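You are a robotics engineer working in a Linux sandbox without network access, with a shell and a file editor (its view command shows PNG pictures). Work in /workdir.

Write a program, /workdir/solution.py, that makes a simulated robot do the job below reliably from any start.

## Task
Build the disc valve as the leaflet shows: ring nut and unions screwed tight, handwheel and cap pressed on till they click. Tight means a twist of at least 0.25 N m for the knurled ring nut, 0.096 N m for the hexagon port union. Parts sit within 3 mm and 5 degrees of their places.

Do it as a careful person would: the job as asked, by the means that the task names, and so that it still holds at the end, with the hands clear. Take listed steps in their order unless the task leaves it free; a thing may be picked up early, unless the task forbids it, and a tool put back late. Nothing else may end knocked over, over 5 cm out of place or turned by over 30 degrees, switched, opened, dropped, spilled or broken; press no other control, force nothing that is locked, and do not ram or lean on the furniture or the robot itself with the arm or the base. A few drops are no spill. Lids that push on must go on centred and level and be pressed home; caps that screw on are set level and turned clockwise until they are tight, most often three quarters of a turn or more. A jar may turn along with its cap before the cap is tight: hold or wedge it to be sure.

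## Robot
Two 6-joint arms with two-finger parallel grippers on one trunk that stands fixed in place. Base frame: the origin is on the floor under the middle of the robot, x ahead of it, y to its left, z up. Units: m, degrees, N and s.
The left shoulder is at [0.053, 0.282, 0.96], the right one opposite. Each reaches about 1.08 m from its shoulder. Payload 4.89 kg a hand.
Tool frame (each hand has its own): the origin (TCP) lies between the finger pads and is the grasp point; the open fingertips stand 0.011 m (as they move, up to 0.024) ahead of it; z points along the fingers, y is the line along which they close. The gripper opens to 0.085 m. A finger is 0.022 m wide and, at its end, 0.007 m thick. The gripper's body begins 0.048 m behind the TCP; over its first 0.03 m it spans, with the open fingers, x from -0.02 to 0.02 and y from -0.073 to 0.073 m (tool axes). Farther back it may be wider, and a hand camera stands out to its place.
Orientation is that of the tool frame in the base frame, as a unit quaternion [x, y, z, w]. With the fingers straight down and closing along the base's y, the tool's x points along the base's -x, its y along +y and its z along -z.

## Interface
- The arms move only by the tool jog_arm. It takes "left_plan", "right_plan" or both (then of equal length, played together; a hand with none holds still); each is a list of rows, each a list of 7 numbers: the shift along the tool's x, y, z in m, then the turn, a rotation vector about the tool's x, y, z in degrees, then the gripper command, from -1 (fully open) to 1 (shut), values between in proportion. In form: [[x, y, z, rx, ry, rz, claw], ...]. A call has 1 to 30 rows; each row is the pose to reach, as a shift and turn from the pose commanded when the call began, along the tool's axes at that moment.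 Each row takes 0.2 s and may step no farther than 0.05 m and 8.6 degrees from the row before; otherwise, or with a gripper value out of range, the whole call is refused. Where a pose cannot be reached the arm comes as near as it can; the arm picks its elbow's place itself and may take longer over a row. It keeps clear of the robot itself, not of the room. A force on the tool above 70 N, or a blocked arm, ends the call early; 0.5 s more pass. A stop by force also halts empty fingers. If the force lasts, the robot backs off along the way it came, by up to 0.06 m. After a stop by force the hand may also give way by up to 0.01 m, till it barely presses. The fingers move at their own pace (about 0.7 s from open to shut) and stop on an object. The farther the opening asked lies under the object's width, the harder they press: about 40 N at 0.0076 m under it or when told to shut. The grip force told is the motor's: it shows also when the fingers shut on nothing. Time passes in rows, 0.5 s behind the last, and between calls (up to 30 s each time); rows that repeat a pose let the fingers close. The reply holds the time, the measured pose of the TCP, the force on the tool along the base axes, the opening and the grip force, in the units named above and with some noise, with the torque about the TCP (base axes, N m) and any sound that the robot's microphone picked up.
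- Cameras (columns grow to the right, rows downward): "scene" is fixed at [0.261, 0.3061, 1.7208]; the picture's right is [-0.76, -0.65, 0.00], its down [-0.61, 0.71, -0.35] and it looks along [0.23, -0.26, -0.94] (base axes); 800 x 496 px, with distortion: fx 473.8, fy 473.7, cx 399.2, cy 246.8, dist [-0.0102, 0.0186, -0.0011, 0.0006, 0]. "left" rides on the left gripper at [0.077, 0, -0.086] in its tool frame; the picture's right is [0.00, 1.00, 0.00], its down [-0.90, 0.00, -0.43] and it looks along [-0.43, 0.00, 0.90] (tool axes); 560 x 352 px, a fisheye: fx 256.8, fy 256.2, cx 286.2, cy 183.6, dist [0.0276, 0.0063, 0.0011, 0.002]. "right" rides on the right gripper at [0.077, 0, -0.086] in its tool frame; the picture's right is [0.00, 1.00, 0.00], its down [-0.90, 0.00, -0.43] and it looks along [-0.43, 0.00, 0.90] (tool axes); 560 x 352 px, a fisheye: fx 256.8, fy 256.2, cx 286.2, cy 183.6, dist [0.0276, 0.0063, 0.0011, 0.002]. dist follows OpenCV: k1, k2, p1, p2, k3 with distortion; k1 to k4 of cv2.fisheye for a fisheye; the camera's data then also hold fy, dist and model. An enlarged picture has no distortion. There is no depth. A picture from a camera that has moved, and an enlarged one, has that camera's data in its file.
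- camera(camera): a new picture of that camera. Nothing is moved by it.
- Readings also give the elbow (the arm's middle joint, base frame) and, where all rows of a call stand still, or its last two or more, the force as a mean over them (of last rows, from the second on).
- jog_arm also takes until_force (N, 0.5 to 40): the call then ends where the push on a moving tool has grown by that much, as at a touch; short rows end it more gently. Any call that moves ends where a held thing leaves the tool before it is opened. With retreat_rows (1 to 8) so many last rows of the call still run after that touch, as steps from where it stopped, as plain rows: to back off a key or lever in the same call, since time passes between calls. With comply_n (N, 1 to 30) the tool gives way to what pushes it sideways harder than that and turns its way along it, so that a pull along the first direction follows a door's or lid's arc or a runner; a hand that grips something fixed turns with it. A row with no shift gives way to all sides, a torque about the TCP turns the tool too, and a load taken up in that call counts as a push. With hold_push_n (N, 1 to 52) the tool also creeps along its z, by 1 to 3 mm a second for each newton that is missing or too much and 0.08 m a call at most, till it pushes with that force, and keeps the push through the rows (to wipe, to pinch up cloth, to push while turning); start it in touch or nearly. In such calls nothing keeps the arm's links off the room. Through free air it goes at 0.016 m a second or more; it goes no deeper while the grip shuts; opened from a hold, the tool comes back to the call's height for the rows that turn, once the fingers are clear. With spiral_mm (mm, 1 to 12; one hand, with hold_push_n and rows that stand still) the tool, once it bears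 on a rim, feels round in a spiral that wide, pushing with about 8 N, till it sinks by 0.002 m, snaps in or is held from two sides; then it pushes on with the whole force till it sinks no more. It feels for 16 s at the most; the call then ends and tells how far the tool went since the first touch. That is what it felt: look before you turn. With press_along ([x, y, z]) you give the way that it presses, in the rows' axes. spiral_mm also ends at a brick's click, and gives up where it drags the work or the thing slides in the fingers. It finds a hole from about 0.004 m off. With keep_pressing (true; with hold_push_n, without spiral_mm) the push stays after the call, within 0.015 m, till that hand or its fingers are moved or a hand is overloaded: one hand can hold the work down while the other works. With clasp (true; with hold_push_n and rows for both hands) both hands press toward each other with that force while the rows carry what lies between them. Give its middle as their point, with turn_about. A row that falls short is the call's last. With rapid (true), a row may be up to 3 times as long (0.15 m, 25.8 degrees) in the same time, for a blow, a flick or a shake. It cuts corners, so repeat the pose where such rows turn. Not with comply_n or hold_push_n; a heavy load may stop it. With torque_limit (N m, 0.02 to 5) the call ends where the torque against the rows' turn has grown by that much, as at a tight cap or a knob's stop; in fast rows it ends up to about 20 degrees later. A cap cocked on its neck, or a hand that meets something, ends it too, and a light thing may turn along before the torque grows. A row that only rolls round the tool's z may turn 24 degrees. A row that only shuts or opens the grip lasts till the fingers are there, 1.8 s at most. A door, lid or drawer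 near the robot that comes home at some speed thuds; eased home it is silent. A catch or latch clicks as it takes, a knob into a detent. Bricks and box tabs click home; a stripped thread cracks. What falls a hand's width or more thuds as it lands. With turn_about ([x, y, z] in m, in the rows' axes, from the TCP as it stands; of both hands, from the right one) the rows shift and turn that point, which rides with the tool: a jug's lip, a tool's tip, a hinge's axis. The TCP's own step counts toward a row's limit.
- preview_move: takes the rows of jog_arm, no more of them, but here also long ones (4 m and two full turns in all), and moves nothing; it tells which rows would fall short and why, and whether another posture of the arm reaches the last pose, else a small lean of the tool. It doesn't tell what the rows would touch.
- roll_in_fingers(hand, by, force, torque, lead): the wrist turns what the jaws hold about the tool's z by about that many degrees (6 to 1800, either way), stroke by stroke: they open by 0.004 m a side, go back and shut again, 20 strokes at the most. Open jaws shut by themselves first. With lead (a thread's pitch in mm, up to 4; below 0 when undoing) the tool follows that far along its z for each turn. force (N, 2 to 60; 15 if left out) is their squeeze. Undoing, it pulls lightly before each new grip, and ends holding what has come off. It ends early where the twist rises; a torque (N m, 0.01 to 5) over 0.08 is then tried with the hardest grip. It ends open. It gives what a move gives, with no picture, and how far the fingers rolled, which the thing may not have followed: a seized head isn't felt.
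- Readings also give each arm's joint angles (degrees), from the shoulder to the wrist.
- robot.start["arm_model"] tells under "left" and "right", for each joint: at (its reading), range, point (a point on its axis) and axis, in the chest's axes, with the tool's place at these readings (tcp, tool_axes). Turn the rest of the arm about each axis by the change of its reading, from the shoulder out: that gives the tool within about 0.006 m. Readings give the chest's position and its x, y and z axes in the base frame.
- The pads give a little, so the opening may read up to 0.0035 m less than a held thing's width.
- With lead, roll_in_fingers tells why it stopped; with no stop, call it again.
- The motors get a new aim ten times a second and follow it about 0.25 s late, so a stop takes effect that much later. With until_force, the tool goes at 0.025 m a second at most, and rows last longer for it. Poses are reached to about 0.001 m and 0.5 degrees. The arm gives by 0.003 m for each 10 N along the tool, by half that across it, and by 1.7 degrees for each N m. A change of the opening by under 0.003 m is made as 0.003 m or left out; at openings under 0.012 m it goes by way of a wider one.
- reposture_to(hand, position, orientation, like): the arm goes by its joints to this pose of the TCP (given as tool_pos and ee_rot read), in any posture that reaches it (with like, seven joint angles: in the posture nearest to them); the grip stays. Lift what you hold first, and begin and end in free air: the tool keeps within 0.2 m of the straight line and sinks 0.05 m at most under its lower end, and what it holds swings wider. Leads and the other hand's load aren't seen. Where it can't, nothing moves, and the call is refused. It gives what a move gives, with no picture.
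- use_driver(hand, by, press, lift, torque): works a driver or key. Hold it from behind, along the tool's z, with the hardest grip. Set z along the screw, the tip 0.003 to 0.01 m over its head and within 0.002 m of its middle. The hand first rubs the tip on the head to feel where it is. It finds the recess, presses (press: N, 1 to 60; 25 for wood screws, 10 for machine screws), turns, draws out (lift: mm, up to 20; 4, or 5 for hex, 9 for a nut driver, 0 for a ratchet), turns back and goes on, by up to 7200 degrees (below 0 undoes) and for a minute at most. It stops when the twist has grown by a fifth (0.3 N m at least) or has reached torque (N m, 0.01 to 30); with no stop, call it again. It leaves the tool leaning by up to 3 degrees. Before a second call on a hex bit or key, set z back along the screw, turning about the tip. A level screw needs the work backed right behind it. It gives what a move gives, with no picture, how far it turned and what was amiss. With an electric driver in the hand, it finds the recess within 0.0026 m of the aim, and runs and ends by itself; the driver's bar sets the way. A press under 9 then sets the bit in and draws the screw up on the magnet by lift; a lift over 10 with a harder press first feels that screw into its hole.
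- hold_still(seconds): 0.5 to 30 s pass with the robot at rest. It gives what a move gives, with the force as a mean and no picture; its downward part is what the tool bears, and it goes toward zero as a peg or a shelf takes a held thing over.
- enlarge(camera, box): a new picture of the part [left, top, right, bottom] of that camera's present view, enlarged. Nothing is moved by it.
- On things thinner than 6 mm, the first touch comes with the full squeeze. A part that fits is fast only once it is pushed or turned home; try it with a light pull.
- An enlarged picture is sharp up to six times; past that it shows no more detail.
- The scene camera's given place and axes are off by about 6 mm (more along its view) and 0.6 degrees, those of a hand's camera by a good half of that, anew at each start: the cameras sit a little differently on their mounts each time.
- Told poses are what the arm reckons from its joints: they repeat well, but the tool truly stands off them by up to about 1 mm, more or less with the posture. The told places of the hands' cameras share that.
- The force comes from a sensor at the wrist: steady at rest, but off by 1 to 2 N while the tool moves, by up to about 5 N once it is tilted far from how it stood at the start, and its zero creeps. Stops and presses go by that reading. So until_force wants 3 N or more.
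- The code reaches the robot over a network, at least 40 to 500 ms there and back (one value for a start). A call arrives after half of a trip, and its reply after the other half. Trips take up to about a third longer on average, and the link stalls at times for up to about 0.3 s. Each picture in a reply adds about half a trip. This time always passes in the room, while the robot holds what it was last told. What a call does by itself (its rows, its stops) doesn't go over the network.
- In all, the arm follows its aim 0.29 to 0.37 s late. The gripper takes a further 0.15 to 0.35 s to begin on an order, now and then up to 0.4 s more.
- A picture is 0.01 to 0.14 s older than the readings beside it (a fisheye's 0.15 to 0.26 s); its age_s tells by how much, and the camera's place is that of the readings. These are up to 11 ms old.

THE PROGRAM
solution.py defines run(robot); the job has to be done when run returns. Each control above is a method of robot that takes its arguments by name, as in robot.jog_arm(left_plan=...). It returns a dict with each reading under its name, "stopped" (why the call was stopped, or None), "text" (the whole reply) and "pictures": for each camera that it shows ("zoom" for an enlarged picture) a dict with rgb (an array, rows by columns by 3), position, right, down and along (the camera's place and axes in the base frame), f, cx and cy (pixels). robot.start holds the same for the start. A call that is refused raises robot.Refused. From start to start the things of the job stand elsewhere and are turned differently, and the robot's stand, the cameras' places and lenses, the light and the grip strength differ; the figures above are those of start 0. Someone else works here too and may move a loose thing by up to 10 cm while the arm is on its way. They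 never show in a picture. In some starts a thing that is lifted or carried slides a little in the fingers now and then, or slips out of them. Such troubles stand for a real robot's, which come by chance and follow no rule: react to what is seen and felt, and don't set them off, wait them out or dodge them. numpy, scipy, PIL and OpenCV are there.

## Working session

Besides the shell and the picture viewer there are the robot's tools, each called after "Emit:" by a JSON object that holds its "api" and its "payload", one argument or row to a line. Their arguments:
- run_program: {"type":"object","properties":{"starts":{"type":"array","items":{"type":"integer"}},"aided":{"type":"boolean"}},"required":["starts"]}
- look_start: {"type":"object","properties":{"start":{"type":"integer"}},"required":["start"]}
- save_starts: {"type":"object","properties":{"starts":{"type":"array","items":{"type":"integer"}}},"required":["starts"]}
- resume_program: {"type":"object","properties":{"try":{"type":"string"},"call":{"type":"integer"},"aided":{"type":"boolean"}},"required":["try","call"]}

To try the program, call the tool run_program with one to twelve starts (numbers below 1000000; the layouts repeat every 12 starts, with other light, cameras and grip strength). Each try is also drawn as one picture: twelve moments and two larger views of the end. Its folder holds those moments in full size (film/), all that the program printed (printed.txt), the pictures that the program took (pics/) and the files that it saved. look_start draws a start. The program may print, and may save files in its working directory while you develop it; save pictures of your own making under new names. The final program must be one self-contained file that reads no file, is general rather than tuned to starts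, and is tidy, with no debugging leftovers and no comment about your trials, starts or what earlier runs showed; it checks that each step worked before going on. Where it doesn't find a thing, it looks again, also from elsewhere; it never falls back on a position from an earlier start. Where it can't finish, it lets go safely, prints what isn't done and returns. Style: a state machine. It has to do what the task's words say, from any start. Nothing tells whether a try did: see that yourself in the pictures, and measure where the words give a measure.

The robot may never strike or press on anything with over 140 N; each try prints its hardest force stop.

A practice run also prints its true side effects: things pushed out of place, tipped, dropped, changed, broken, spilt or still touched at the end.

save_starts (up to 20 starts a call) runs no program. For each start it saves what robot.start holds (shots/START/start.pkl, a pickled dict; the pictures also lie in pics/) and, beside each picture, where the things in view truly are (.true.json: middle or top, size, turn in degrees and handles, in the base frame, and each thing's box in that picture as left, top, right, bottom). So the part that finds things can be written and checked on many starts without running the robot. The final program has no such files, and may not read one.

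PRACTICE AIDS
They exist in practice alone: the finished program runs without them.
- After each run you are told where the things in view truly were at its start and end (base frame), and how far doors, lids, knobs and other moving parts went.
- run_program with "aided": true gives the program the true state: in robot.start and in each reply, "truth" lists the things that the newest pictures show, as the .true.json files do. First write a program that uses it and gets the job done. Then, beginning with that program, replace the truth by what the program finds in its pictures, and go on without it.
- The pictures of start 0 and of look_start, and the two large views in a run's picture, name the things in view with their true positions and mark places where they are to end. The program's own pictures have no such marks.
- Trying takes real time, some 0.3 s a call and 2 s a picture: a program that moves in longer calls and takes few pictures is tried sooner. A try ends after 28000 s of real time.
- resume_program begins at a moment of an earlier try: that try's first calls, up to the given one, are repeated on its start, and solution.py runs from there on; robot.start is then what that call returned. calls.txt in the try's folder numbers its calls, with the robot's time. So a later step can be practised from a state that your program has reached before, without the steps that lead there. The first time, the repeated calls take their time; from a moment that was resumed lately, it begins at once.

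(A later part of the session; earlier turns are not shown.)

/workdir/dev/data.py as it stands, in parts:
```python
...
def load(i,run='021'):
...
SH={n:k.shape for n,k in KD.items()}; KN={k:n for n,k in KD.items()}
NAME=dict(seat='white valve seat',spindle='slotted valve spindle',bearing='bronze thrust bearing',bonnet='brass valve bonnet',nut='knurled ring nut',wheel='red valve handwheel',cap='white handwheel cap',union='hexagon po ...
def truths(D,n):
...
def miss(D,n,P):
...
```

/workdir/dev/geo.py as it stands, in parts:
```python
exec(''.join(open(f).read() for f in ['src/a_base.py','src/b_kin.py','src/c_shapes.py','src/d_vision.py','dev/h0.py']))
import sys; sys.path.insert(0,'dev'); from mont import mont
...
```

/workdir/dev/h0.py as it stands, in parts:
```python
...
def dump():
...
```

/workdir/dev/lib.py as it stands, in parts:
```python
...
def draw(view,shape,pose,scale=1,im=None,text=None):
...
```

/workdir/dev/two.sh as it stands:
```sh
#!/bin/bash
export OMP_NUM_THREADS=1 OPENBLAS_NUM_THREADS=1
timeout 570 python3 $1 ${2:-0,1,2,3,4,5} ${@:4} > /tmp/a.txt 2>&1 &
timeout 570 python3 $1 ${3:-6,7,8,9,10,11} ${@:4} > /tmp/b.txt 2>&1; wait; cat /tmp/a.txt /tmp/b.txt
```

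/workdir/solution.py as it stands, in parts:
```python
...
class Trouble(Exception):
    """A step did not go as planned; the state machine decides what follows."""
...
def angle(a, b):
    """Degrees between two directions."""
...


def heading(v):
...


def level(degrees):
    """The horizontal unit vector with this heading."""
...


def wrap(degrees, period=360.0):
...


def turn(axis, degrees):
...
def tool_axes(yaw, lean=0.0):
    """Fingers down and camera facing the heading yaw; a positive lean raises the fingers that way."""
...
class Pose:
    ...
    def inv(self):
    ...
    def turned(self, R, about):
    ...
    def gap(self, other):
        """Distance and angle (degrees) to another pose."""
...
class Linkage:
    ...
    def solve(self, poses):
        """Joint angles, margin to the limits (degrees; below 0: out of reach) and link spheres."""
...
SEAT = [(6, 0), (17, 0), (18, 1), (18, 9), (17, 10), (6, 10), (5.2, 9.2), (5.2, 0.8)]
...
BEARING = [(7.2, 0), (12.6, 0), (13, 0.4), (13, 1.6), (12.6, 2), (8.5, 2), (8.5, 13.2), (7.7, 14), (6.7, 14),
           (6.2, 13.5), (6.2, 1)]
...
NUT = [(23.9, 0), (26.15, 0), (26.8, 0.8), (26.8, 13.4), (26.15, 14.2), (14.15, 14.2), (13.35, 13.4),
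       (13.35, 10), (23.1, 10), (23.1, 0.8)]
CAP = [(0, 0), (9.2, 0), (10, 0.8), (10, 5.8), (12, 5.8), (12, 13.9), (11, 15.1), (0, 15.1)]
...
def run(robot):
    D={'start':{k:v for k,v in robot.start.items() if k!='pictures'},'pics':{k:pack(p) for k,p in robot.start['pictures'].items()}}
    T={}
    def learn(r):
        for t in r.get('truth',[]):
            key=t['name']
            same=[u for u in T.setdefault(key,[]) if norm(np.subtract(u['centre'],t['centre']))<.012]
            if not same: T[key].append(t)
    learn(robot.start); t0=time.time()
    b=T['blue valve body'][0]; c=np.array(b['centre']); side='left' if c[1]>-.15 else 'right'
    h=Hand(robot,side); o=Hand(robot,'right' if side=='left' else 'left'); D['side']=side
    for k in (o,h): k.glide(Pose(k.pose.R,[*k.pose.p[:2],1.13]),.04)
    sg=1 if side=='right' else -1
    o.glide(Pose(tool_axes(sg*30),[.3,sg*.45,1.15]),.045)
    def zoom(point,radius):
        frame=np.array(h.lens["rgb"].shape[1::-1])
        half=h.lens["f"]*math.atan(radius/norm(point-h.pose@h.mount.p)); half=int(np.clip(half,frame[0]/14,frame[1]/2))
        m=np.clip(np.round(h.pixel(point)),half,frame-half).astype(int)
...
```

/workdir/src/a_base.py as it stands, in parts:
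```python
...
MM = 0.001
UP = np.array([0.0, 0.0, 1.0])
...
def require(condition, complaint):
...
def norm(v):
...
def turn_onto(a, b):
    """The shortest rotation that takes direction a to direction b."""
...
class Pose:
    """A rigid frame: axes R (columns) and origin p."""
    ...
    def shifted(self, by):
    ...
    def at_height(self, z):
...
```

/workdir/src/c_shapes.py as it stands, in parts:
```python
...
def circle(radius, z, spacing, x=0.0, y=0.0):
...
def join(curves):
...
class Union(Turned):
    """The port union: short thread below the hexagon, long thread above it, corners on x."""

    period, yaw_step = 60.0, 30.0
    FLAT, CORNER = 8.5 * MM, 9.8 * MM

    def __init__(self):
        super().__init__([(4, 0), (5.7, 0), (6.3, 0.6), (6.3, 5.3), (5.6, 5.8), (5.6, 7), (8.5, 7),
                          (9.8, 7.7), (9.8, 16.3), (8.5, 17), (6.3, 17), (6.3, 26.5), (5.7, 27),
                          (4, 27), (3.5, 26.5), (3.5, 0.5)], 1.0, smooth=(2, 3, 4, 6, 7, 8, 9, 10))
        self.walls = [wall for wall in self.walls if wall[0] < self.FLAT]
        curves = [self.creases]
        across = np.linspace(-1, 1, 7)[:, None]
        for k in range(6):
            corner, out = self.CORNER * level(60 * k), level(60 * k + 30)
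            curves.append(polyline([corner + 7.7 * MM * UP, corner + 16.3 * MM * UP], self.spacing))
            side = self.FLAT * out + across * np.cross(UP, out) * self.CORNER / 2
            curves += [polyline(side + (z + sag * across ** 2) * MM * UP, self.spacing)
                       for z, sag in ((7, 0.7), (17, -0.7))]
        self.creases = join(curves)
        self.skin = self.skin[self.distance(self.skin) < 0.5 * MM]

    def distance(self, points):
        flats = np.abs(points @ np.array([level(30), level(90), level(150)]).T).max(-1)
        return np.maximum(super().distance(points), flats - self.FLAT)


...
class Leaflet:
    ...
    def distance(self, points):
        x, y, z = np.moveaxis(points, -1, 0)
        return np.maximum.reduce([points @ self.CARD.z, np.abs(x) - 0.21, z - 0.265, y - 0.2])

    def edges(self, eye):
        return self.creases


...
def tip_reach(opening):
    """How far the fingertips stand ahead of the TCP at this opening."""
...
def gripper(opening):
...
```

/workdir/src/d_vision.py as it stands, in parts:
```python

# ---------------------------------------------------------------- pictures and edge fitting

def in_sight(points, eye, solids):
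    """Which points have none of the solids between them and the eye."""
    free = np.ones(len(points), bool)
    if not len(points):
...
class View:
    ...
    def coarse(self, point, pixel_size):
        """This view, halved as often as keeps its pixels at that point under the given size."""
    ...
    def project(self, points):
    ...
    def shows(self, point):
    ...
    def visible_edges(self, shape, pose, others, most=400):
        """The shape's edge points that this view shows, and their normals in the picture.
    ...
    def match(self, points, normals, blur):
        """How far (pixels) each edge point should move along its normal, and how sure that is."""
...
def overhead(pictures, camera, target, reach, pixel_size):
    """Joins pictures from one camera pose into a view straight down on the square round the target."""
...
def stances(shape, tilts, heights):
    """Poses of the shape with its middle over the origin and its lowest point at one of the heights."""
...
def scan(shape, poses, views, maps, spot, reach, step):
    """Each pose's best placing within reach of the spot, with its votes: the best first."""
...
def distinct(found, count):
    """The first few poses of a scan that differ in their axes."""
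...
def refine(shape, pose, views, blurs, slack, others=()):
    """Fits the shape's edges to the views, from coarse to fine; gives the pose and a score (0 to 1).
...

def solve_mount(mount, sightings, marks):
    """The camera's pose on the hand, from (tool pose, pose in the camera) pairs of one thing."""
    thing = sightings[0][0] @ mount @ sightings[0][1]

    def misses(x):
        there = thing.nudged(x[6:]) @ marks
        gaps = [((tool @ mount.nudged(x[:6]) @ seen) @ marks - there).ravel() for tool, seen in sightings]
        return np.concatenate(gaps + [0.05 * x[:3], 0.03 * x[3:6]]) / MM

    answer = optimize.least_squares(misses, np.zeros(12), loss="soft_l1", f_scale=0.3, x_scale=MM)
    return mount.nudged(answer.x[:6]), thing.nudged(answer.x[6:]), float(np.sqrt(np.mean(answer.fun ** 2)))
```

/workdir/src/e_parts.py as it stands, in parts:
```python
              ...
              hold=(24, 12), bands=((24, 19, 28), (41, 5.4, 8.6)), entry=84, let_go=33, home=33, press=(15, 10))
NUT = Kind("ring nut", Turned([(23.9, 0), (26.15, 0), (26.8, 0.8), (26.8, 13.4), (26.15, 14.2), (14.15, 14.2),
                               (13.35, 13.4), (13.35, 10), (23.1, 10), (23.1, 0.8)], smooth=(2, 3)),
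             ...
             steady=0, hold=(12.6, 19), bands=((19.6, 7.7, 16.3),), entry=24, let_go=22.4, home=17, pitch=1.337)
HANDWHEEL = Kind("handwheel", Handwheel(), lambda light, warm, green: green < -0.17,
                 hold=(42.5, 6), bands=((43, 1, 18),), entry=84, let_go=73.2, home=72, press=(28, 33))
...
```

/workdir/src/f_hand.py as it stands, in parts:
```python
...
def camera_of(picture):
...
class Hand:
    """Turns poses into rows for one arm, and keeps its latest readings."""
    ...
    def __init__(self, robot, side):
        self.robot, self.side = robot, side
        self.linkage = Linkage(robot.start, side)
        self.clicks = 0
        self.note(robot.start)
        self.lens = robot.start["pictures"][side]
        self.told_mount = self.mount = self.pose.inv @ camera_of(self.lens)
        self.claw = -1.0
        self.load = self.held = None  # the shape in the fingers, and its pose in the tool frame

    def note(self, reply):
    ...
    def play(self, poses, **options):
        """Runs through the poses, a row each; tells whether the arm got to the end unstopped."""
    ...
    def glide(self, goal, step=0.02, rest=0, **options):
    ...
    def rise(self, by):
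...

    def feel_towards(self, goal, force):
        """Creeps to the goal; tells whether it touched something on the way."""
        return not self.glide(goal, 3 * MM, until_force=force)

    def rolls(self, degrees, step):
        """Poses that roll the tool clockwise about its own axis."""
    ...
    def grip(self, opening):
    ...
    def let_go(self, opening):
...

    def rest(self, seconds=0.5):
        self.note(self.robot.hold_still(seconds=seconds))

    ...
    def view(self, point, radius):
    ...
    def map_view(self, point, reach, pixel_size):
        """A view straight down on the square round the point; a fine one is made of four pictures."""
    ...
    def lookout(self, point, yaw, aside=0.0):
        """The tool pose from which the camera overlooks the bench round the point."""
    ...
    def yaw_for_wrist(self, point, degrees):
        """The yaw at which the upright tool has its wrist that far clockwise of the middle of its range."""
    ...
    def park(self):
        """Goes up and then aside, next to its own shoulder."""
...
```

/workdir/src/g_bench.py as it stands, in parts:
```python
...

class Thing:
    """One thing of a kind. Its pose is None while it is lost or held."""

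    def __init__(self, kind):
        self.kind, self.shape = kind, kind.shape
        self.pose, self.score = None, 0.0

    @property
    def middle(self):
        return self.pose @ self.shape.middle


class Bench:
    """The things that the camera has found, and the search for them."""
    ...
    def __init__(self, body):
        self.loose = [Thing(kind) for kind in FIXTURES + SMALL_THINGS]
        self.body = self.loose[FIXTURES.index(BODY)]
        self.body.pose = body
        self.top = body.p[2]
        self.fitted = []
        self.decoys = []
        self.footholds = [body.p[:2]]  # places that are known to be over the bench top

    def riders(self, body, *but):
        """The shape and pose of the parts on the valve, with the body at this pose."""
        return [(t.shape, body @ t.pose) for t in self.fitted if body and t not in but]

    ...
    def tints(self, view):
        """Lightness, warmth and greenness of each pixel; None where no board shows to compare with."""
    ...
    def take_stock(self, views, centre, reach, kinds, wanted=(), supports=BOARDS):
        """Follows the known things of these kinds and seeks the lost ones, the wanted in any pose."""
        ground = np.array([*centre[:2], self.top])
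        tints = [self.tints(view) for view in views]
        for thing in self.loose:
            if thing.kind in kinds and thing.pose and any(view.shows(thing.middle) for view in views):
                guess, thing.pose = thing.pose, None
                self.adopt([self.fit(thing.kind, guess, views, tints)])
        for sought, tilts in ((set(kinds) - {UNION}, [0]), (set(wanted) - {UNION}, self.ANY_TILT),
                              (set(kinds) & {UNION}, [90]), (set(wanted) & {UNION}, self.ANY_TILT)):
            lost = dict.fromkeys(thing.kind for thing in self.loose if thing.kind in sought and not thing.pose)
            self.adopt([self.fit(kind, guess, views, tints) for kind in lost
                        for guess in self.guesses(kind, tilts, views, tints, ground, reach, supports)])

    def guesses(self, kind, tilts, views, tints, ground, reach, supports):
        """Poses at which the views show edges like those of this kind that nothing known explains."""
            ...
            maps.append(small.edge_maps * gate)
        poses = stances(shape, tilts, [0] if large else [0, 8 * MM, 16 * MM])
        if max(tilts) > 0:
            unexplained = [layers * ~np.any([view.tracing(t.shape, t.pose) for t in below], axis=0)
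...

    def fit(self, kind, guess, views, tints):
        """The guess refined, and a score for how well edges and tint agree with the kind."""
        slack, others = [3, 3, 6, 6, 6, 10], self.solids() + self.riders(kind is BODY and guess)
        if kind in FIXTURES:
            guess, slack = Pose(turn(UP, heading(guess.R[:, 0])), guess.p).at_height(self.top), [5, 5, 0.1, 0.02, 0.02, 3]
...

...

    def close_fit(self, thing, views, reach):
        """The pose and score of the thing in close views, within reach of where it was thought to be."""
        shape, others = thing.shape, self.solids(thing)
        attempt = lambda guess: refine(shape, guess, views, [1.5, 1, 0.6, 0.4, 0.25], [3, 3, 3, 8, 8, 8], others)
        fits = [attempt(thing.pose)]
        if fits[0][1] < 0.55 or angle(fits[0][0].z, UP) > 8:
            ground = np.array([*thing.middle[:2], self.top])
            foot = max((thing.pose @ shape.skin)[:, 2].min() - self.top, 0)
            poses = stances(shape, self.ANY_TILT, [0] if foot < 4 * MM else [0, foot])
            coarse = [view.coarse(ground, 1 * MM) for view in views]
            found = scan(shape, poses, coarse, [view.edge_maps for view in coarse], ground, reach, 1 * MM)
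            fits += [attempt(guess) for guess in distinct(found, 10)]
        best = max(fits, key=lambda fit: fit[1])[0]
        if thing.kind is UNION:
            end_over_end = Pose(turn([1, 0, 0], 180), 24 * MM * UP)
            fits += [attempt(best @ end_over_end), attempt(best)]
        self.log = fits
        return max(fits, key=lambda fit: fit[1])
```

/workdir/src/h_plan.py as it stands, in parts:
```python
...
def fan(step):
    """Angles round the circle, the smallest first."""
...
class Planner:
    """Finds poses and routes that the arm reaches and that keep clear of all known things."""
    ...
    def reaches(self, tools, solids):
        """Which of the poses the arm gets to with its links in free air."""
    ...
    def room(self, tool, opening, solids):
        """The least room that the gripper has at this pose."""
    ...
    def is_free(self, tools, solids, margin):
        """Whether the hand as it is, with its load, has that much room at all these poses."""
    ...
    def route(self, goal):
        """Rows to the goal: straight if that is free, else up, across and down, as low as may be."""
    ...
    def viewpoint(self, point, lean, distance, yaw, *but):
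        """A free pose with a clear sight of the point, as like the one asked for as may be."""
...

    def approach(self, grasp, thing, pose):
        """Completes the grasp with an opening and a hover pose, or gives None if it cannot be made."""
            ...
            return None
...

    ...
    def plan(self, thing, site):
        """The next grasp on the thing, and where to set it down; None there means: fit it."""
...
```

```bash
cd /workdir && python3 - <<'EOF'
import re
def sub(path,a,b):
    s=open(path).read(); assert s.count(a)==1,(path,a,s.count(a)); open(path,'w').write(s.replace(a,b))

sub('src/d_vision.py','''def solve_mount(''','''def best_fit(shape, guesses, views, blurs, slack, others=()):
    """The best that comes of refining each of the guesses."""
    return max((refine(shape, guess, views, blurs, slack, others) for guess in guesses), key=lambda fit: fit[1])


def blue_spots(view, height):
    """Where a view straight down shows blue patches at that height, those of the valve body's size first."""
    tones = np.log(cv2.GaussianBlur(view.rgb, (0, 0), 1) + 8)
    red, green, blue = np.moveaxis(tones - np.median(tones[view.shown], axis=0), 2, 0)
    scale, rated = (view.camera.p[2] - height) / view.f, []
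    for least in (0.5, 0.8, 1.1):
        mask = np.uint8((blue - red > least) & (blue - green > 0.4 * least))
        for outline in cv2.findContours(mask, cv2.RETR_EXTERNAL, cv2.CHAIN_APPROX_SIMPLE)[0]:
            middle, sides, _ = cv2.minAreaRect(outline)
            misfit = np.abs(np.log((np.sort(sides) + 1) * scale / [0.055, 0.135])).sum()
            rated.append((misfit, view.camera @ (scale * np.array([*(middle - view.centre), view.f]))))
    spots = []
    for misfit, spot in sorted(rated, key=lambda pair: pair[0]):
        if misfit < 1.2 and all(norm(spot - other) > 40 * MM for other in spots):
            spots.append(spot)
    return spots[:4]


def solve_mount(''')

sub('src/f_hand.py','''    def rest(self, seconds=0.5):''','''    def carrying(self, goal, R):
        """The tool pose, turned as little from R as may be, that has the load's axis and middle at the goal's."""
        R = turn_onto(R @ self.held.z, goal.z) @ R
        return Pose(R, goal @ self.load.middle - R @ (self.held @ self.load.middle))

    def bear_down(self, force):
        """Pushes along the fingers with this force, and yields to what pushes them aside."""
        for share in (0.5, 1, 1):
            aside = 0.15 * MM * (self.force - self.idle_force) * [1, 1, 0] * (share > 0.5)
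            self.play([self.pose.shifted(aside)] * 7, hold_push_n=share * force)

    def rest(self, seconds=0.5):''')
EOF
cat > dev/v2.py <<'EOF'
exec(open('/workdir/dev/data.py').read())
ims=[]
for i in map(int,sys.argv[1].split(',')):
    D=load(i); s=D['start']; mid=(np.array(s['left_tool_pos'])+s['right_tool_pos'])/2-.3*UP; B=D['B']
    p=D['pics']['scene']; v=overhead([p],camera_of(p),mid,.7,.003); S=blue_spots(v,mid[2]+.024)
    print(i,'ground %.3f'%mid[2],[round(norm((q-B.p)[:2])*1000) for q in S],end=' | ')
    o=D['over'][1]; tool=Pose(*o['tool']); t0=time.time()
    c=np.array([*B.p[:2],mid[2]])+[.02,.02,0]
    v=overhead([o],camera_of(o),c,.4,.0015); v.blockers=[(gripper(.085),tool)]
    S=blue_spots(v,c[2]+.024); print([round(norm((q-B.p)[:2])*1000) for q in S],end=' | ')
    sh=BODY.shape; poses=stances(sh,[0],np.arange(-.08,.081,.02)); small=v.coarse(c,.003); fits=[]
    for q in S:
        found=scan(sh,poses,[small],[small.edge_maps],np.array([*q[:2],c[2]]),.03,.003)
        fits.append(best_fit(sh,[P for _,P in found[:4]],[v],[4,2.5,1.5,1],[10,10,15,.02,.02,3]))
    print([(round(sc,2),round(norm((P.p-B.p)[:2])*1000),round((P.p-B.p)[2]*1000)) for P,sc in fits],'%.1fs'%(time.time()-t0),end=' | ')
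    P,sc=max(fits,key=lambda f:f[1]); b=Bench(P); b.take_stock([v],P.p,.36,FIXTURES)
    print([(KN[t.kind],round(t.score,2),t.pose and round(miss(D,KN[t.kind],t.pose)[0])) for t in b.loose if t.kind in FIXTURES],'%.1fs'%(time.time()-t0))
EOF
dev/two.sh dev/v2.py
```

```text
0 ground 0.735 [5, 556] | [5, 275] | [(0.63, 6, 1), (0.38, 249, 15)] 1.3s | [('leaflet', 0.7, 4), ('body', 0.63, 6), ('case', 0.79, 6), ('big', 0.6, 6), ('small', 0.58, 6)] 10.5s
1 ground 0.753 [22, 986, 619, 220] | [2] | [(0.66, 2, 3)] 0.7s | [('leaflet', 0.73, 4), ('body', 0.64, 3), ('case', 0.88, 3), ('big', 0.64, 4), ('small', 0.67, 5)] 10.0s
2 ground 0.713 [8] | [3] | [(0.58, 2, -4)] 0.6s | [('leaflet', 0.67, 7), ('body', 0.58, 5), ('case', 0.78, 5), ('big', 0.56, 5), ('small', 0.58, 5)] 9.7s
3 ground 0.733 [8, 562, 473, 596] | [2] | [(0.63, 2, 1)] 0.6s | [('leaflet', 0.72, 3), ('body', 0.62, 2), ('case', 0.84, 1), ('big', 0.66, 3), ('small', 0.64, 3)] 9.4s
4 ground 0.763 [26, 447] | [6] | [(0.61, 5, -9)] 0.6s | [('leaflet', 0.66, 12), ('body', 0.6, 10), ('case', 0.81, 10), ('big', 0.63, 11), ('small', 0.56, 10)] 9.8s
5 ground 0.742 [18] | [3] | [(0.64, 4, -1)] 0.6s | [('leaflet', 0.84, 487), ('body', 0.64, 4), ('case', 0.86, 6), ('big', 0.66, 5), ('small', 0.65, 5)] 9.8s
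6 ground 0.720 [5, 512] | [6] | [(0.57, 7, -2)] 0.7s | [('leaflet', 0.68, 6), ('body', 0.56, 7), ('case', 0.73, 6), ('big', 0.63, 8), ('small', 0.56, 6)] 10.2s
7 ground 0.707 [5, 498] | [3, 298, 270] | [(0.66, 2, -3), (0.32, 285, -46), (0.38, 255, 9)] 1.8s | [('leaflet', 0.69, 8), ('body', 0.66, 4), ('case', 0.79, 5), ('big', 0.67, 4), ('small', 0.51, 4)] 10.6s
8 ground 0.711 [17] | [1, 251, 242] | [(0.63, 1, 1), (0.26, 256, -95), (0.29, 268, -116)] 1.8s | [('leaflet', 0.73, 2), ('body', 0.63, 1), ('case', 0.88, 1), ('big', 0.68, 2), ('small', 0.57, 2)] 10.8s
9 ground 0.706 [4, 550] | [2, 284] | [(0.59, 2, 1), (0.32, 253, 1)] 1.2s | [('leaflet', 0.72, 6), ('body', 0.58, 2), ('case', 0.82, 3), ('big', 0.57, 2), ('small', 0.56, 3)] 10.3s
10 ground 0.733 [11, 529] | [6] | [(0.59, 6, -8)] 0.6s | [('leaflet', 0.7, 10), ('body', 0.59, 9), ('case', 0.85, 9), ('big', 0.59, 10), ('small', 0.72, 9)] 9.5s
11 ground 0.775 [8] | [5] | [(0.63, 6, 0)] 0.6s | [('leaflet', 0.65, 8), ('body', 0.62, 7), ('case', 0.76, 5), ('big', 0.6, 8), ('small', 0.6, 6)] 9.8s
```

```bash
cd /workdir && cat > dev/v3.py <<'EOF'
exec(open('/workdir/dev/data.py').read())
D=load(5); B=D['B']; o=D['over'][1]; tool=Pose(*o['tool']); c=B.p
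v=overhead([o],camera_of(o),c+[.02,.02,0],.4,.0015); v.blockers=[(gripper(.085),tool)]
b=Bench(B); orig=Bench.adopt
def spy(self,fits):
    print([(round(s,2),round(miss(D,'leaflet',p)[0]),len(v.visible_edges(k.shape,p,())[0])) for s,k,p in fits if k is LEAFLET]); orig(self,fits)
Bench.adopt=spy
b.take_stock([v],c,.36,FIXTURES); im=None
for t in b.loose:
    if t.pose: im=draw(v,t.shape,t.pose,1.5,im)
cv2.imwrite('/tmp/a.png',im); print(D['T']['disc valve leaflet'])
EOF
python3 dev/v3.py
```

```text
[]
[(0.8, 481, 87), (0.75, 6, 136), (0.75, 6, 136)]
[]
[]
[]
[{'name': 'disc valve leaflet', 'centre': [0.707, -0.056, 0.873], 'size': [0.42, 0.193, 0.265], 'yaw': -135.0, 'tilt': 0, 'foot_top_z': [0.74, 1.005]}]
```

View /tmp/a.png

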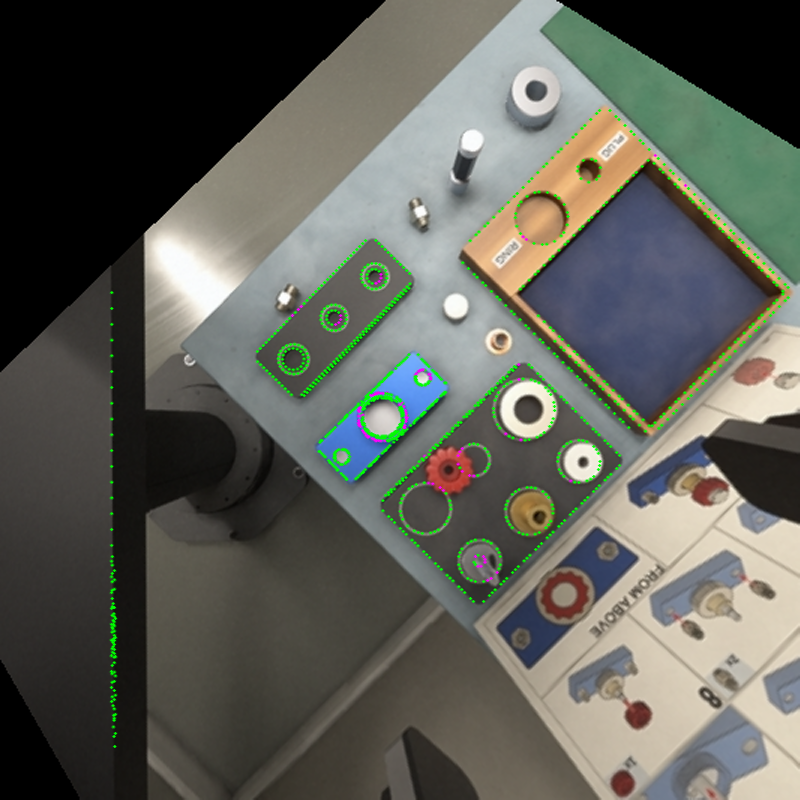

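```bash
cd /workdir && python3 - <<'EOF'
def sub(path,a,b):
    s=open(path).read(); assert s.count(a)==1,(path,a,s.count(a)); open(path,'w').write(s.replace(a,b))
sub('src/c_shapes.py','''        return np.maximum.reduce([points @ self.CARD.z, np.abs(x) - 0.21, z - 0.265, y - 0.2])

    def edges(self, eye):
        return self.creases
''','''        return np.maximum.reduce([points @ self.CARD.z, np.abs(x) - 0.21, z - 0.265, y - 0.2])

    def edges(self, eye):
        return self.creases if angle(eye, self.CARD.z) < 75 else [column[:0] for column in self.creases]
''')

# ---- hand
sub('src/f_hand.py','''        self.claw = -1.0
''','''        self.claw = -1.0
        self.idle_force, self.idle_torque = self.force, self.torque
''')
sub('src/f_hand.py','''    def rest(self, seconds=0.5):
        self.note(self.robot.hold_still(seconds=seconds))
''','''    def back_off(self):
        """Takes the push off the fingers and lifts them clear."""
        self.rise(12 * MM + 0.3 * MM * max(self.force[2], 0))

    def rest(self):
        self.note(self.robot.hold_still(seconds=0.5))

    def tare(self):
        """Notes what the wrist's sensor reads in free air."""
        self.rest()
        self.idle_force, self.idle_torque = self.force, self.torque

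    @property
    def twist(self):
        """The clockwise torque that the upright hand exerts."""
        return (self.torque - self.idle_torque)[2]
''')

# ---- bench
s=open('src/g_bench.py').read()
s=s[:s.index('    def close_fit(')]+'''    def close_fit(self, thing, views, reach):
        """The pose and score of the thing in close views, within reach of where it was thought to be."""
        shape, others = thing.shape, self.solids(thing)
        attempt = lambda guesses: best_fit(shape, guesses, views, [1.5, 1, 0.6, 0.4, 0.25], [3, 3, 3, 8, 8, 8], others)
        pose, score = attempt([thing.pose])
        if score < 0.55 or angle(pose.z, UP) > 8:
            ground = np.array([*thing.middle[:2], self.top])
            foot = max((thing.pose @ shape.skin)[:, 2].min() - self.top, 0)
            poses = stances(shape, self.ANY_TILT, [0] if foot < 4 * MM else [0, foot])
            coarse = [view.coarse(ground, 1 * MM) for view in views]
            found = scan(shape, poses, coarse, [view.edge_maps for view in coarse], ground, reach, 1 * MM)
            pose, score = attempt([pose] + distinct(found, 10))
        if thing.kind is UNION:
            pose, score = attempt([pose, pose @ Pose(turn([1, 0, 0], 180), 24 * MM * UP)])
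        if thing.kind is SEAT and pose.z[2] < 0:
            pose = pose.turned(turn(pose.R[:, 0], 180), pose @ shape.middle)
        for tilt in (0, thing.kind.lying, 180):
            axis = turn(np.cross(UP, pose.z), tilt) @ UP
            if angle(axis, pose.z) < 5:
                guess = pose.turned(turn_onto(pose.z, axis), pose @ shape.middle)
                settled = refine(shape, guess, views, FINE, [2, 2, 2, 0.02, 0.02, 5], others)
                pose, score = settled if settled[1] > score - 0.05 else (pose, score)
        return pose, score

    def follow_body(self, view):
        """Corrects the body's pose from a close view; tells whether the body was about where expected."""
        body = self.body
        guesses = [body.pose.turned(turn(UP, change), body.pose.p) for change in (0, -6, 6, -14, 14)]
        pose, score = best_fit(body.shape, guesses, [view], [3, 2] + FINE, [3, 3, 0.2, 0.02, 0.02, 3],
                               self.solids(body))
        if score > BODY.sure:
            body.pose = Pose(turn(UP, heading(pose.R[:, 0])), pose.p).at_height(self.top)
        return score > BODY.sure

    def follow_part(self, part, view, place, heights):
        """Measures how the part sits at that place of the valve; tells whether it is there, and upright."""
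        body, shape = self.body.pose, part.shape
        guesses = [body @ Pose(turn(UP, spin), [place, 0, height * MM]) for height in heights
                   for spin in np.arange(0, shape.period or 1, 10)]
        pose, score = best_fit(shape, guesses, [view], FINE, [0.3, 0.3, 6, 3, 3, 10], self.solids(part))
        pose = body.inv @ pose
        seen = score > part.kind.sure + 0.1 and norm(pose.p[:2] - [place, 0]) < 2 * MM and angle(pose.z, UP) < 8
        if seen:
            part.pose = pose
        return seen
'''
open('src/g_bench.py','w').write(s)
sub('src/g_bench.py','''        self.fitted = []
''','''        self.fitted = []  # their poses are in the body's frame
''')
sub('src/g_bench.py','''    def riders(self, body, *but):''','''    def move(self, thing, group=None, pose=None):
        """Takes the thing out of its group, and puts it into another one at this pose."""
        for former in (self.loose, self.fitted):
            if thing in former:
                former.remove(thing)
        if group is not None:
            group.append(thing)
        thing.pose = pose

    def riders(self, body, *but):''')
sub('src/g_bench.py','''        tints = [self.tints(view) for view in views]
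        for thing in self.loose:
''','''        tints = [self.tints(view) for view in views]
        self.facing = self.body.pose.R if self.body.pose else self.facing
        for thing in self.loose:
''')
sub('src/g_bench.py','''        self.top = body.p[2]
''','''        self.top, self.facing = body.p[2], body.R
''')
sub('src/g_bench.py','''        slack, others = [3, 3, 6, 6, 6, 10], self.solids() + self.riders(kind is BODY and guess)
''','''        if kind is BODY and angle(guess.R[:, 0], self.facing[:, 0]) > 90:
            guess = guess @ Pose(turn(UP, 180))
        slack, others = [3, 3, 6, 6, 6, 10], self.solids() + self.riders(kind is BODY and guess)
''')
sub('src/g_bench.py','''        poses = stances(shape, tilts, [0] if large else [0, 8 * MM, 16 * MM])
''','''        poses = stances(shape, tilts, np.arange(0, max((t.shape.height for t in below), default=0) + MM, 8 * MM))
''')
sub('src/d_vision.py','''# ---------------------------------------------------------------- pictures and edge fitting
''','''# ---------------------------------------------------------------- pictures and edge fitting

FINE = [1.2, 0.7, 0.4, 0.25]  # how far (mm) edges are sought in the rounds of a close fit

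''')

# ---- planner
sub('src/h_plan.py','''    def approach(self, grasp, thing, pose):''','''    def lookout(self, point, yaw, aside):
        """A free pose from which to overlook the bench round the point."""
        for change in fan(30):
            tool = self.hand.lookout(point, yaw + change, aside)
            if self.is_free([tool], self.bench.solids(), 14 * MM):
                return tool
        raise Trouble("there is no place to overlook the bench from")

    def sweep(self, point, opening):
        """The yaw from which the upright tool can roll farthest clockwise at this point, and how far."""
        bench, first = self.bench, self.hand.yaw_for_wrist(point, -150)
        others = bench.solids(bench.body, *bench.fitted)
        tools = [Pose(tool_axes(first - degrees), point) for degrees in range(0, 301, 10)]
        runs, count = ndimage.label(self.reaches(tools, others)
                                    & [self.room(tool, opening, others) > 0 for tool in tools])
        require(count, "there is no room to turn the hand")
        longest = np.flatnonzero(runs == np.bincount(runs)[1:].argmax() + 1)
        return first - 10.0 * longest[0], 10.0 * (longest[-1] - longest[0])

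    def upright(self, point, yaws, opening, *but):
        """The upright tool at this point, at the first of the yaws that leaves room to roll on a little."""
        solids = self.bench.solids(*but)
        for yaw in yaws:
            tools = [Pose(tool_axes(yaw - degrees), point) for degrees in (0, 20, 40, 60)]
            wrist = self.hand.linkage.solve(tools)[0][:, 5]
            if (self.reaches(tools, solids).all() and np.ptp(wrist) < 90
                    and min(self.room(tool, opening, solids) for tool in tools[:2]) > 0):
                return tools[0]
        raise Trouble("there is no room for the fingers")

    def approach(self, grasp, thing, pose):''')
EOF
cat > src/i_job.py <<'EOF'


# ---------------------------------------------------------------- the job

class Job:
    """The state machine. A state does one thing, checks that it worked, and returns the next state."""

    MOST_VISITS = 16  # to one state within one step of the leaflet

    def __init__(self, robot):
        self.robot = robot
        self.hands = [Hand(robot, "left"), Hand(robot, "right")]
        self.hand = self.bench = self.planner = None
        self.calibrated = False
        self.todo = list(STEPS)
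        self.visits = collections.Counter()
        self.searches = 0  # surveys since the part was last seen
        self.part = self.grasp = None
        self.rest = None  # where the held part is set down
        self.chances = 0  # how often it is still offered to the valve before that
        self.secured = False  # whether it has been felt to be tight or heard to click

    def run(self):
        state = self.find_body
        while state:
            self.visits[state.__name__] += 1
            if self.visits[state.__name__] > self.MOST_VISITS:
                state = self.give_up
            try:
                state = state()
            except (Trouble, self.robot.Refused) as trouble:
                print(f"{state.__name__}: {trouble}")
                state = self.recover if state != self.give_up else None

    # ------------------------------------------------------------ helpers

    @property
    def kind(self):
        return self.todo[0][0]

    def site(self, height=0.0):
        """The point on the axis of the part's place, so many mm above the bench."""
        return self.bench.body.pose @ [self.todo[0][1], 0, height * MM]

    @property
    def height(self):
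        """How high (mm) the foot of the part on the valve was last seen."""
        return self.part.pose.p[2] / MM

    def across_body(self):
        """The yaw nearest the present one at which the camera has the body side on."""
        return self.hand.yaw + wrap(heading(self.bench.body.pose.R[:, 1]) - self.hand.yaw, 180)

    def holds(self):
        return self.hand.load and abs(self.hand.opening - self.grasp.width + 1.5 * MM) < 4 * MM

    def go(self, goal):
        arrived = self.hand.play(self.planner.route(goal))
        require(self.holds() or not self.hand.load, f"the {self.kind.name} has left the fingers")
        require(arrived, "the hand was stopped on its way")

    def look_at_body(self):
        """Measures the body's pose anew; tells whether it was about where expected."""
        bench, hand = self.bench, self.hand
        if bench.follow_body(hand.view(bench.body.pose @ (24 * MM * UP), 0.076)):
            return True
        centre = bench.body.pose.p
        bench.take_stock([hand.map_view(centre, 0.19, 0.7 * MM)], centre, 0.13, [BODY])
        require(bench.body.pose, "the valve body is not where it was")
        return False

    def look_in_hand(self):
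        """Measures how the part sits in the fingers, where it may have slid."""
        hand, shape = self.hand, self.kind.shape
        middle = hand.held @ shape.middle
        view = hand.view(hand.pose @ middle, shape.size + 12 * MM)
        view.camera, view.blockers = hand.mount, [(gripper(hand.opening + 1 * MM), Pose())]
        slack = [1.5, 0.3, 1, 0.5, 2, 5]
        spun = [hand.held @ Pose(turn(UP, spin)) for spin in np.arange(0, shape.period or 1, 15)]
        held, score = best_fit(shape, spun, [view], FINE, slack)
        if score < self.kind.sure + 0.2 or held.gap(hand.held)[0] > 1 * MM:
            slid = [held.turned(turn([0, 1, 0], pitch), middle).shifted([x * MM, 0, z * MM])
                    for x, z, pitch in itertools.product((0, -4, 4), (0, 4, 9), (0, -12, 12))]
            held, score = best_fit(shape, slid, [view], [2.5] + FINE, [3, 0.3, 3, 0.5, 8, 8])
        hand.held = held
        return score > self.kind.sure

    def look_at_part(self, low, high):
        """Seeks the part on the valve, with its foot between these heights (mm)."""
        shape = self.kind.shape
        view = self.hand.view(self.site((low + high) / 2) + shape.middle, shape.size + (8 + (high - low) / 2) * MM)
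        return self.bench.follow_part(self.part, view, self.todo[0][1], np.arange(low, high + 1, 2))

    def touch_top(self, opening):
        """Sets the fingertips on top of the part."""
        hand, top = self.hand, self.site(self.height) + (self.kind.shape.height + tip_reach(opening)) * UP
        tool = self.planner.upright(top, self.across_body() + np.array([0, 180, 90, 270]), opening,
                                    self.bench.body, *self.bench.fitted)
        hand.grip(opening)
        self.go(tool.shifted(8 * MM * UP))
        hand.tare()
        touched = hand.feel_towards(tool.shifted(-4 * MM * UP), 4)
        require(touched and abs(hand.pose.p[2] - top[2]) < 3 * MM, f"the top of the {self.kind.name} was not felt")

    def twist_until(self, torque, enough, step, **options):
        """Turns clockwise in small steps until the twist has reached the torque, or stays above enough."""
        twists = []
        for _ in range(round(50 / step)):
            require(self.hand.play(self.hand.rolls(step, step) * 4, **options), "the hand was stopped in turning")
            twists = twists[-3:] + [self.hand.twist]
            if len(twists) > 1 and min(twists[-2:]) > torque or len(twists) > 3 and min(twists) > enough:
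                return True
        return False

    # ------------------------------------------------------------ states

    def find_body(self):
        """Looks down on each blue patch of the scene, then all along the bench, until the body shows."""
        first = self.robot.start
        ground = np.mean([first[hand.side + "_tool_pos"] for hand in self.hands], axis=0) - 0.3 * UP
        for hand in self.hands:
            require(hand.glide(hand.pose.at_height(max(hand.pose.p[2], ground[2] + 0.4))), "a hand cannot rise")
        scene = self.robot.camera(camera="scene")["pictures"]["scene"]
        spots = blue_spots(overhead([scene], camera_of(scene), ground, 0.7, 3 * MM), ground[2] + 24 * MM)
        for spot in spots + [ground + [x, y, 0] for x in (-0.08, 0.17) for y in (0, -0.35, 0.35)]:
            spot = np.array([*spot[:2], ground[2]])
            hand, idle = sorted(self.hands, key=lambda hand: norm(spot - hand.linkage.points[0]))
            tool = hand.lookout(spot, heading(spot - hand.linkage.points[0]) + 40 * (self.visits["find_body"] - 1))
            if hand.linkage.solve([tool])[1][0] < 4:
                continue
            require(idle.park() and hand.glide(tool, 40 * MM, 2), "a hand was stopped on its way")
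            view = hand.map_view(spot, 0.4, 1.5 * MM)
            body, score = seek_body(view, ground[2])
            if score > BODY.sure + 0.05:
                self.hand, self.bench = hand, Bench(body)
                self.bench.take_stock([view], body.p, 0.36, FIXTURES)
                self.planner = Planner(hand, idle, self.bench)
                return self.calibrate
        raise Trouble("the valve body is not in sight")

    def calibrate(self):
        """Finds how the camera sits on the hand, from views of the body from several sides."""
        hand, bench, sightings = self.hand, self.bench, []
        body, yaw = bench.body, hand.yaw + wrap(self.across_body() - hand.yaw, 90)
        for change, lean in ((0, 0), (0, 22), (0, -25), (105, 0), (-105, 0)):
            self.go(self.planner.viewpoint(body.middle, lean, 0.22, yaw + change, body))
            view = hand.view(body.middle, 0.085)
            pose, score = refine(body.shape, body.pose, [view], [4, 3, 2] + FINE, [20, 20, 20, 3, 3, 3])
            require(score > BODY.sure, "the valve body is not where it was")
            sightings.append((hand.pose, view.camera.inv @ pose))
        marks = np.array([[-60, 0, 24], [60, 0, 24], [0, 25, 24], [0, -25, 24]]) * MM
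        mount, pose, error = solve_mount(hand.told_mount, sightings, marks)
        require(error < 0.4, "the views of the valve body disagree")
        hand.mount, bench.top, self.calibrated = mount, pose.p[2], True
        body.pose = Pose(turn(UP, heading(pose.R[:, 0])), pose.p)
        return self.survey

    def survey(self):
        """Maps the bench from two lookouts; while that finds nothing, from ever other ones."""
        bench, hand, searches = self.bench, self.hand, self.searches
        self.searches += 1
        centre = np.array([*np.mean(bench.footholds, axis=0), bench.top]) + 0.12 * (searches > 1) * level(137 * searches)
        yaw = heading(centre - hand.linkage.points[0]) - 45 + 50 * searches
        views = []
        for change, aside in ((0, -0.08), (90, 0.08)):
            self.go(self.planner.lookout(centre, yaw + change, aside))
            views.append(hand.map_view(centre, 0.32, 0.65 * MM))
        if searches % 3 == 2:
            bench.decoys.clear()
        bench.take_stock(views, centre, 0.32, FIXTURES)
        bench.take_stock(views, centre, 0.32, SMALL_THINGS, [kind for kind, _ in self.todo],
                         SUPPORTS if searches else BOARDS)
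        return self.choose

    def choose(self):
        """Decides what the present step needs next."""
        bench = self.bench
        if not self.todo:
            return self.finish
        if not bench.body.pose:
            return self.survey
        if self.hand.load:
            return self.place if self.chances else self.set_down
        if self.part in bench.fitted:
            return self.check
        found = [thing for thing in bench.loose if thing.kind is self.kind and thing.pose]
        if found and self.part not in found:
            self.part = max(found, key=lambda thing: thing.score)
        return self.inspect if found else self.survey

    def inspect(self):
        """Measures the part from two sides and plans how to take it."""
        hand, part, views = self.hand, self.part, []
        for lean in (-22, 8):
            self.go(self.planner.viewpoint(part.middle, lean, 0.19, hand.yaw, part))
            views.append(hand.map_view(part.middle, 0.055, 0.22 * MM))
        pose, score = self.bench.close_fit(part, views, 25 * MM)
        if score < part.kind.sure + 0.1:
            self.bench.decoys.append((part.kind, part.pose))
            part.pose = None
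            raise Trouble(f"the {part.kind.name} is not where it was")
        off_centre = norm(pose @ part.shape.middle - part.middle) > 15 * MM
        part.pose, self.searches = pose, 0
        if off_centre:
            return self.inspect
        self.grasp, rest = self.planner.plan(part, self.site())
        self.rest, self.chances = (rest, 0) if rest else (pose, 3)
        return self.pick

    def pick(self):
        """Takes the part, after a last look that it has not been moved."""
        hand, part, grasp, others = self.hand, self.part, self.grasp, self.bench.solids(self.part)
        hand.grip(grasp.opening)
        self.go(grasp.hover)
        view = hand.view(part.middle, part.shape.size + 10 * MM)
        pose, score = refine(part.shape, part.pose, [view], FINE, [0.4, 0.4, 0.2, 0.3, 0.3, 1], others)
        shown = len(view.visible_edges(part.shape, part.pose, others)[0]) > 40
        if shown and (score < part.kind.sure or pose.gap(part.pose)[0] > 2 * MM):
            return self.inspect
        hand.feel_towards(grasp.tool, 6)
        require(hand.pose.gap(grasp.tool)[0] < 2 * MM, f"the fingers met something above the {part.kind.name}")
        hand.load, hand.held = part.shape, hand.pose.inv @ part.pose
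        hand.grip(0)
        require(self.holds(), f"the fingers did not shut on the {part.kind.name}")
        self.bench.move(part)
        return self.choose

    def set_down(self):
        """Leaves the held part where it can be taken in a better way."""
        hand, shape, planner = self.hand, self.kind.shape, self.planner
        tool = self.rest @ hand.held.inv
        self.go(tool.shifted(25 * MM * UP))
        if self.look_in_hand():
            corrected = hand.carrying(self.rest, tool.R)
            if planner.is_free([corrected], self.bench.solids(), -1 * MM):
                tool = corrected
        require(hand.glide(tool.shifted(12 * MM * UP), 5 * MM), "the hand was stopped on its way")
        hand.feel_towards(tool.shifted(-2 * MM * UP), 4)
        require(self.holds(), f"the {self.kind.name} has left the fingers")
        pose = hand.pose @ hand.held
        if angle(pose.z, UP) < 30:
            pose = Pose(turn_onto(pose.z, UP) @ pose.R, [*pose.p[:2], (pose @ shape.skin)[:, 2].min()])
        hand.let_go(self.grasp.width + 12 * MM)
        hand.rise(40 * MM)
        self.bench.move(self.part, self.bench.loose, pose)
        return self.inspect

    def place(self):
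        """Lines the held part up over its place and lowers it there."""
        hand, kind, planner = self.hand, self.kind, self.planner
        self.chances -= 1
        yaw, stroke = self.across_body(), 0
        if kind.pitch:
            yaw, stroke = planner.sweep(self.site(kind.home) - hand.held.p[2] * -UP, self.grasp.width)
        fitting = lambda: planner.fitting(kind, self.site(), hand.held, self.grasp.width, yaw)
        for _ in range(4):
            require(tool := fitting(), f"the {kind.name} cannot be fitted as it is held")
            self.go(tool.shifted((kind.entry + 12) * MM * UP))
            if not self.look_in_hand():
                return self.choose
            if self.look_at_body() and fitting() and np.less(tool.gap(fitting()), (4 * MM, 4)).all():
                break
        else:
            raise Trouble(f"the {kind.name} does not stay lined up")
        tool = fitting()
        require(hand.glide(tool.shifted((kind.entry + 3) * MM * UP), 5 * MM, 1), "the hand was stopped on its way")
        beyond = 0 if kind in (SEAT, BEARING) else 2
        hand.feel_towards(tool.shifted((kind.let_go - beyond) * MM * UP), 6)
        require(self.holds(), f"the {kind.name} has left the fingers")
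        if hand.pose.p[2] - tool.p[2] > (kind.let_go + 1.5) * MM:
            print(f"place: the {kind.name} does not go in")
            hand.glide(tool.shifted((kind.entry + 12) * MM * UP), 8 * MM)
            return self.choose
        if kind.pitch:
            stroke -= abs(wrap(hand.yaw - yaw))
            hand.play([hand.pose.turned(turn(UP, -degrees), hand.pose @ hand.held.p)
                       for degrees in np.arange(8, stroke + 9, 8)[:-1]] or [hand.pose], hold_push_n=4, torque_limit=0.1)
        self.leave_on_valve(kind.home if kind in (SEAT, BEARING) else kind.let_go)
        hand.rise(12 * MM)
        return self.check

    def leave_on_valve(self, height):
        self.hand.let_go(self.grasp.width + (5.5 if self.kind is UNION else 9) * MM)
        self.bench.move(self.part, self.bench.fitted, Pose(None, [self.todo[0][1], 0, height * MM]))
        self.secured = False

    def check(self):
        """Looks how the part sits on the valve, and decides whether the step is done."""
        bench, kind = self.bench, self.kind
        self.go(self.planner.viewpoint(self.site(kind.home) + kind.shape.middle, 0, 0.18 + kind.shape.height / 2,
                                       self.across_body(), bench.body, *bench.fitted))
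        if not self.look_at_body():
            return self.check
        if not (self.look_at_part(kind.home - 1, kind.home + 6) or self.look_at_part(kind.home + 7, kind.entry + 2)):
            bench.move(self.part, bench.loose, bench.body.pose @ self.part.pose)
            return self.inspect
        above = self.height - kind.home
        if kind.pitch:
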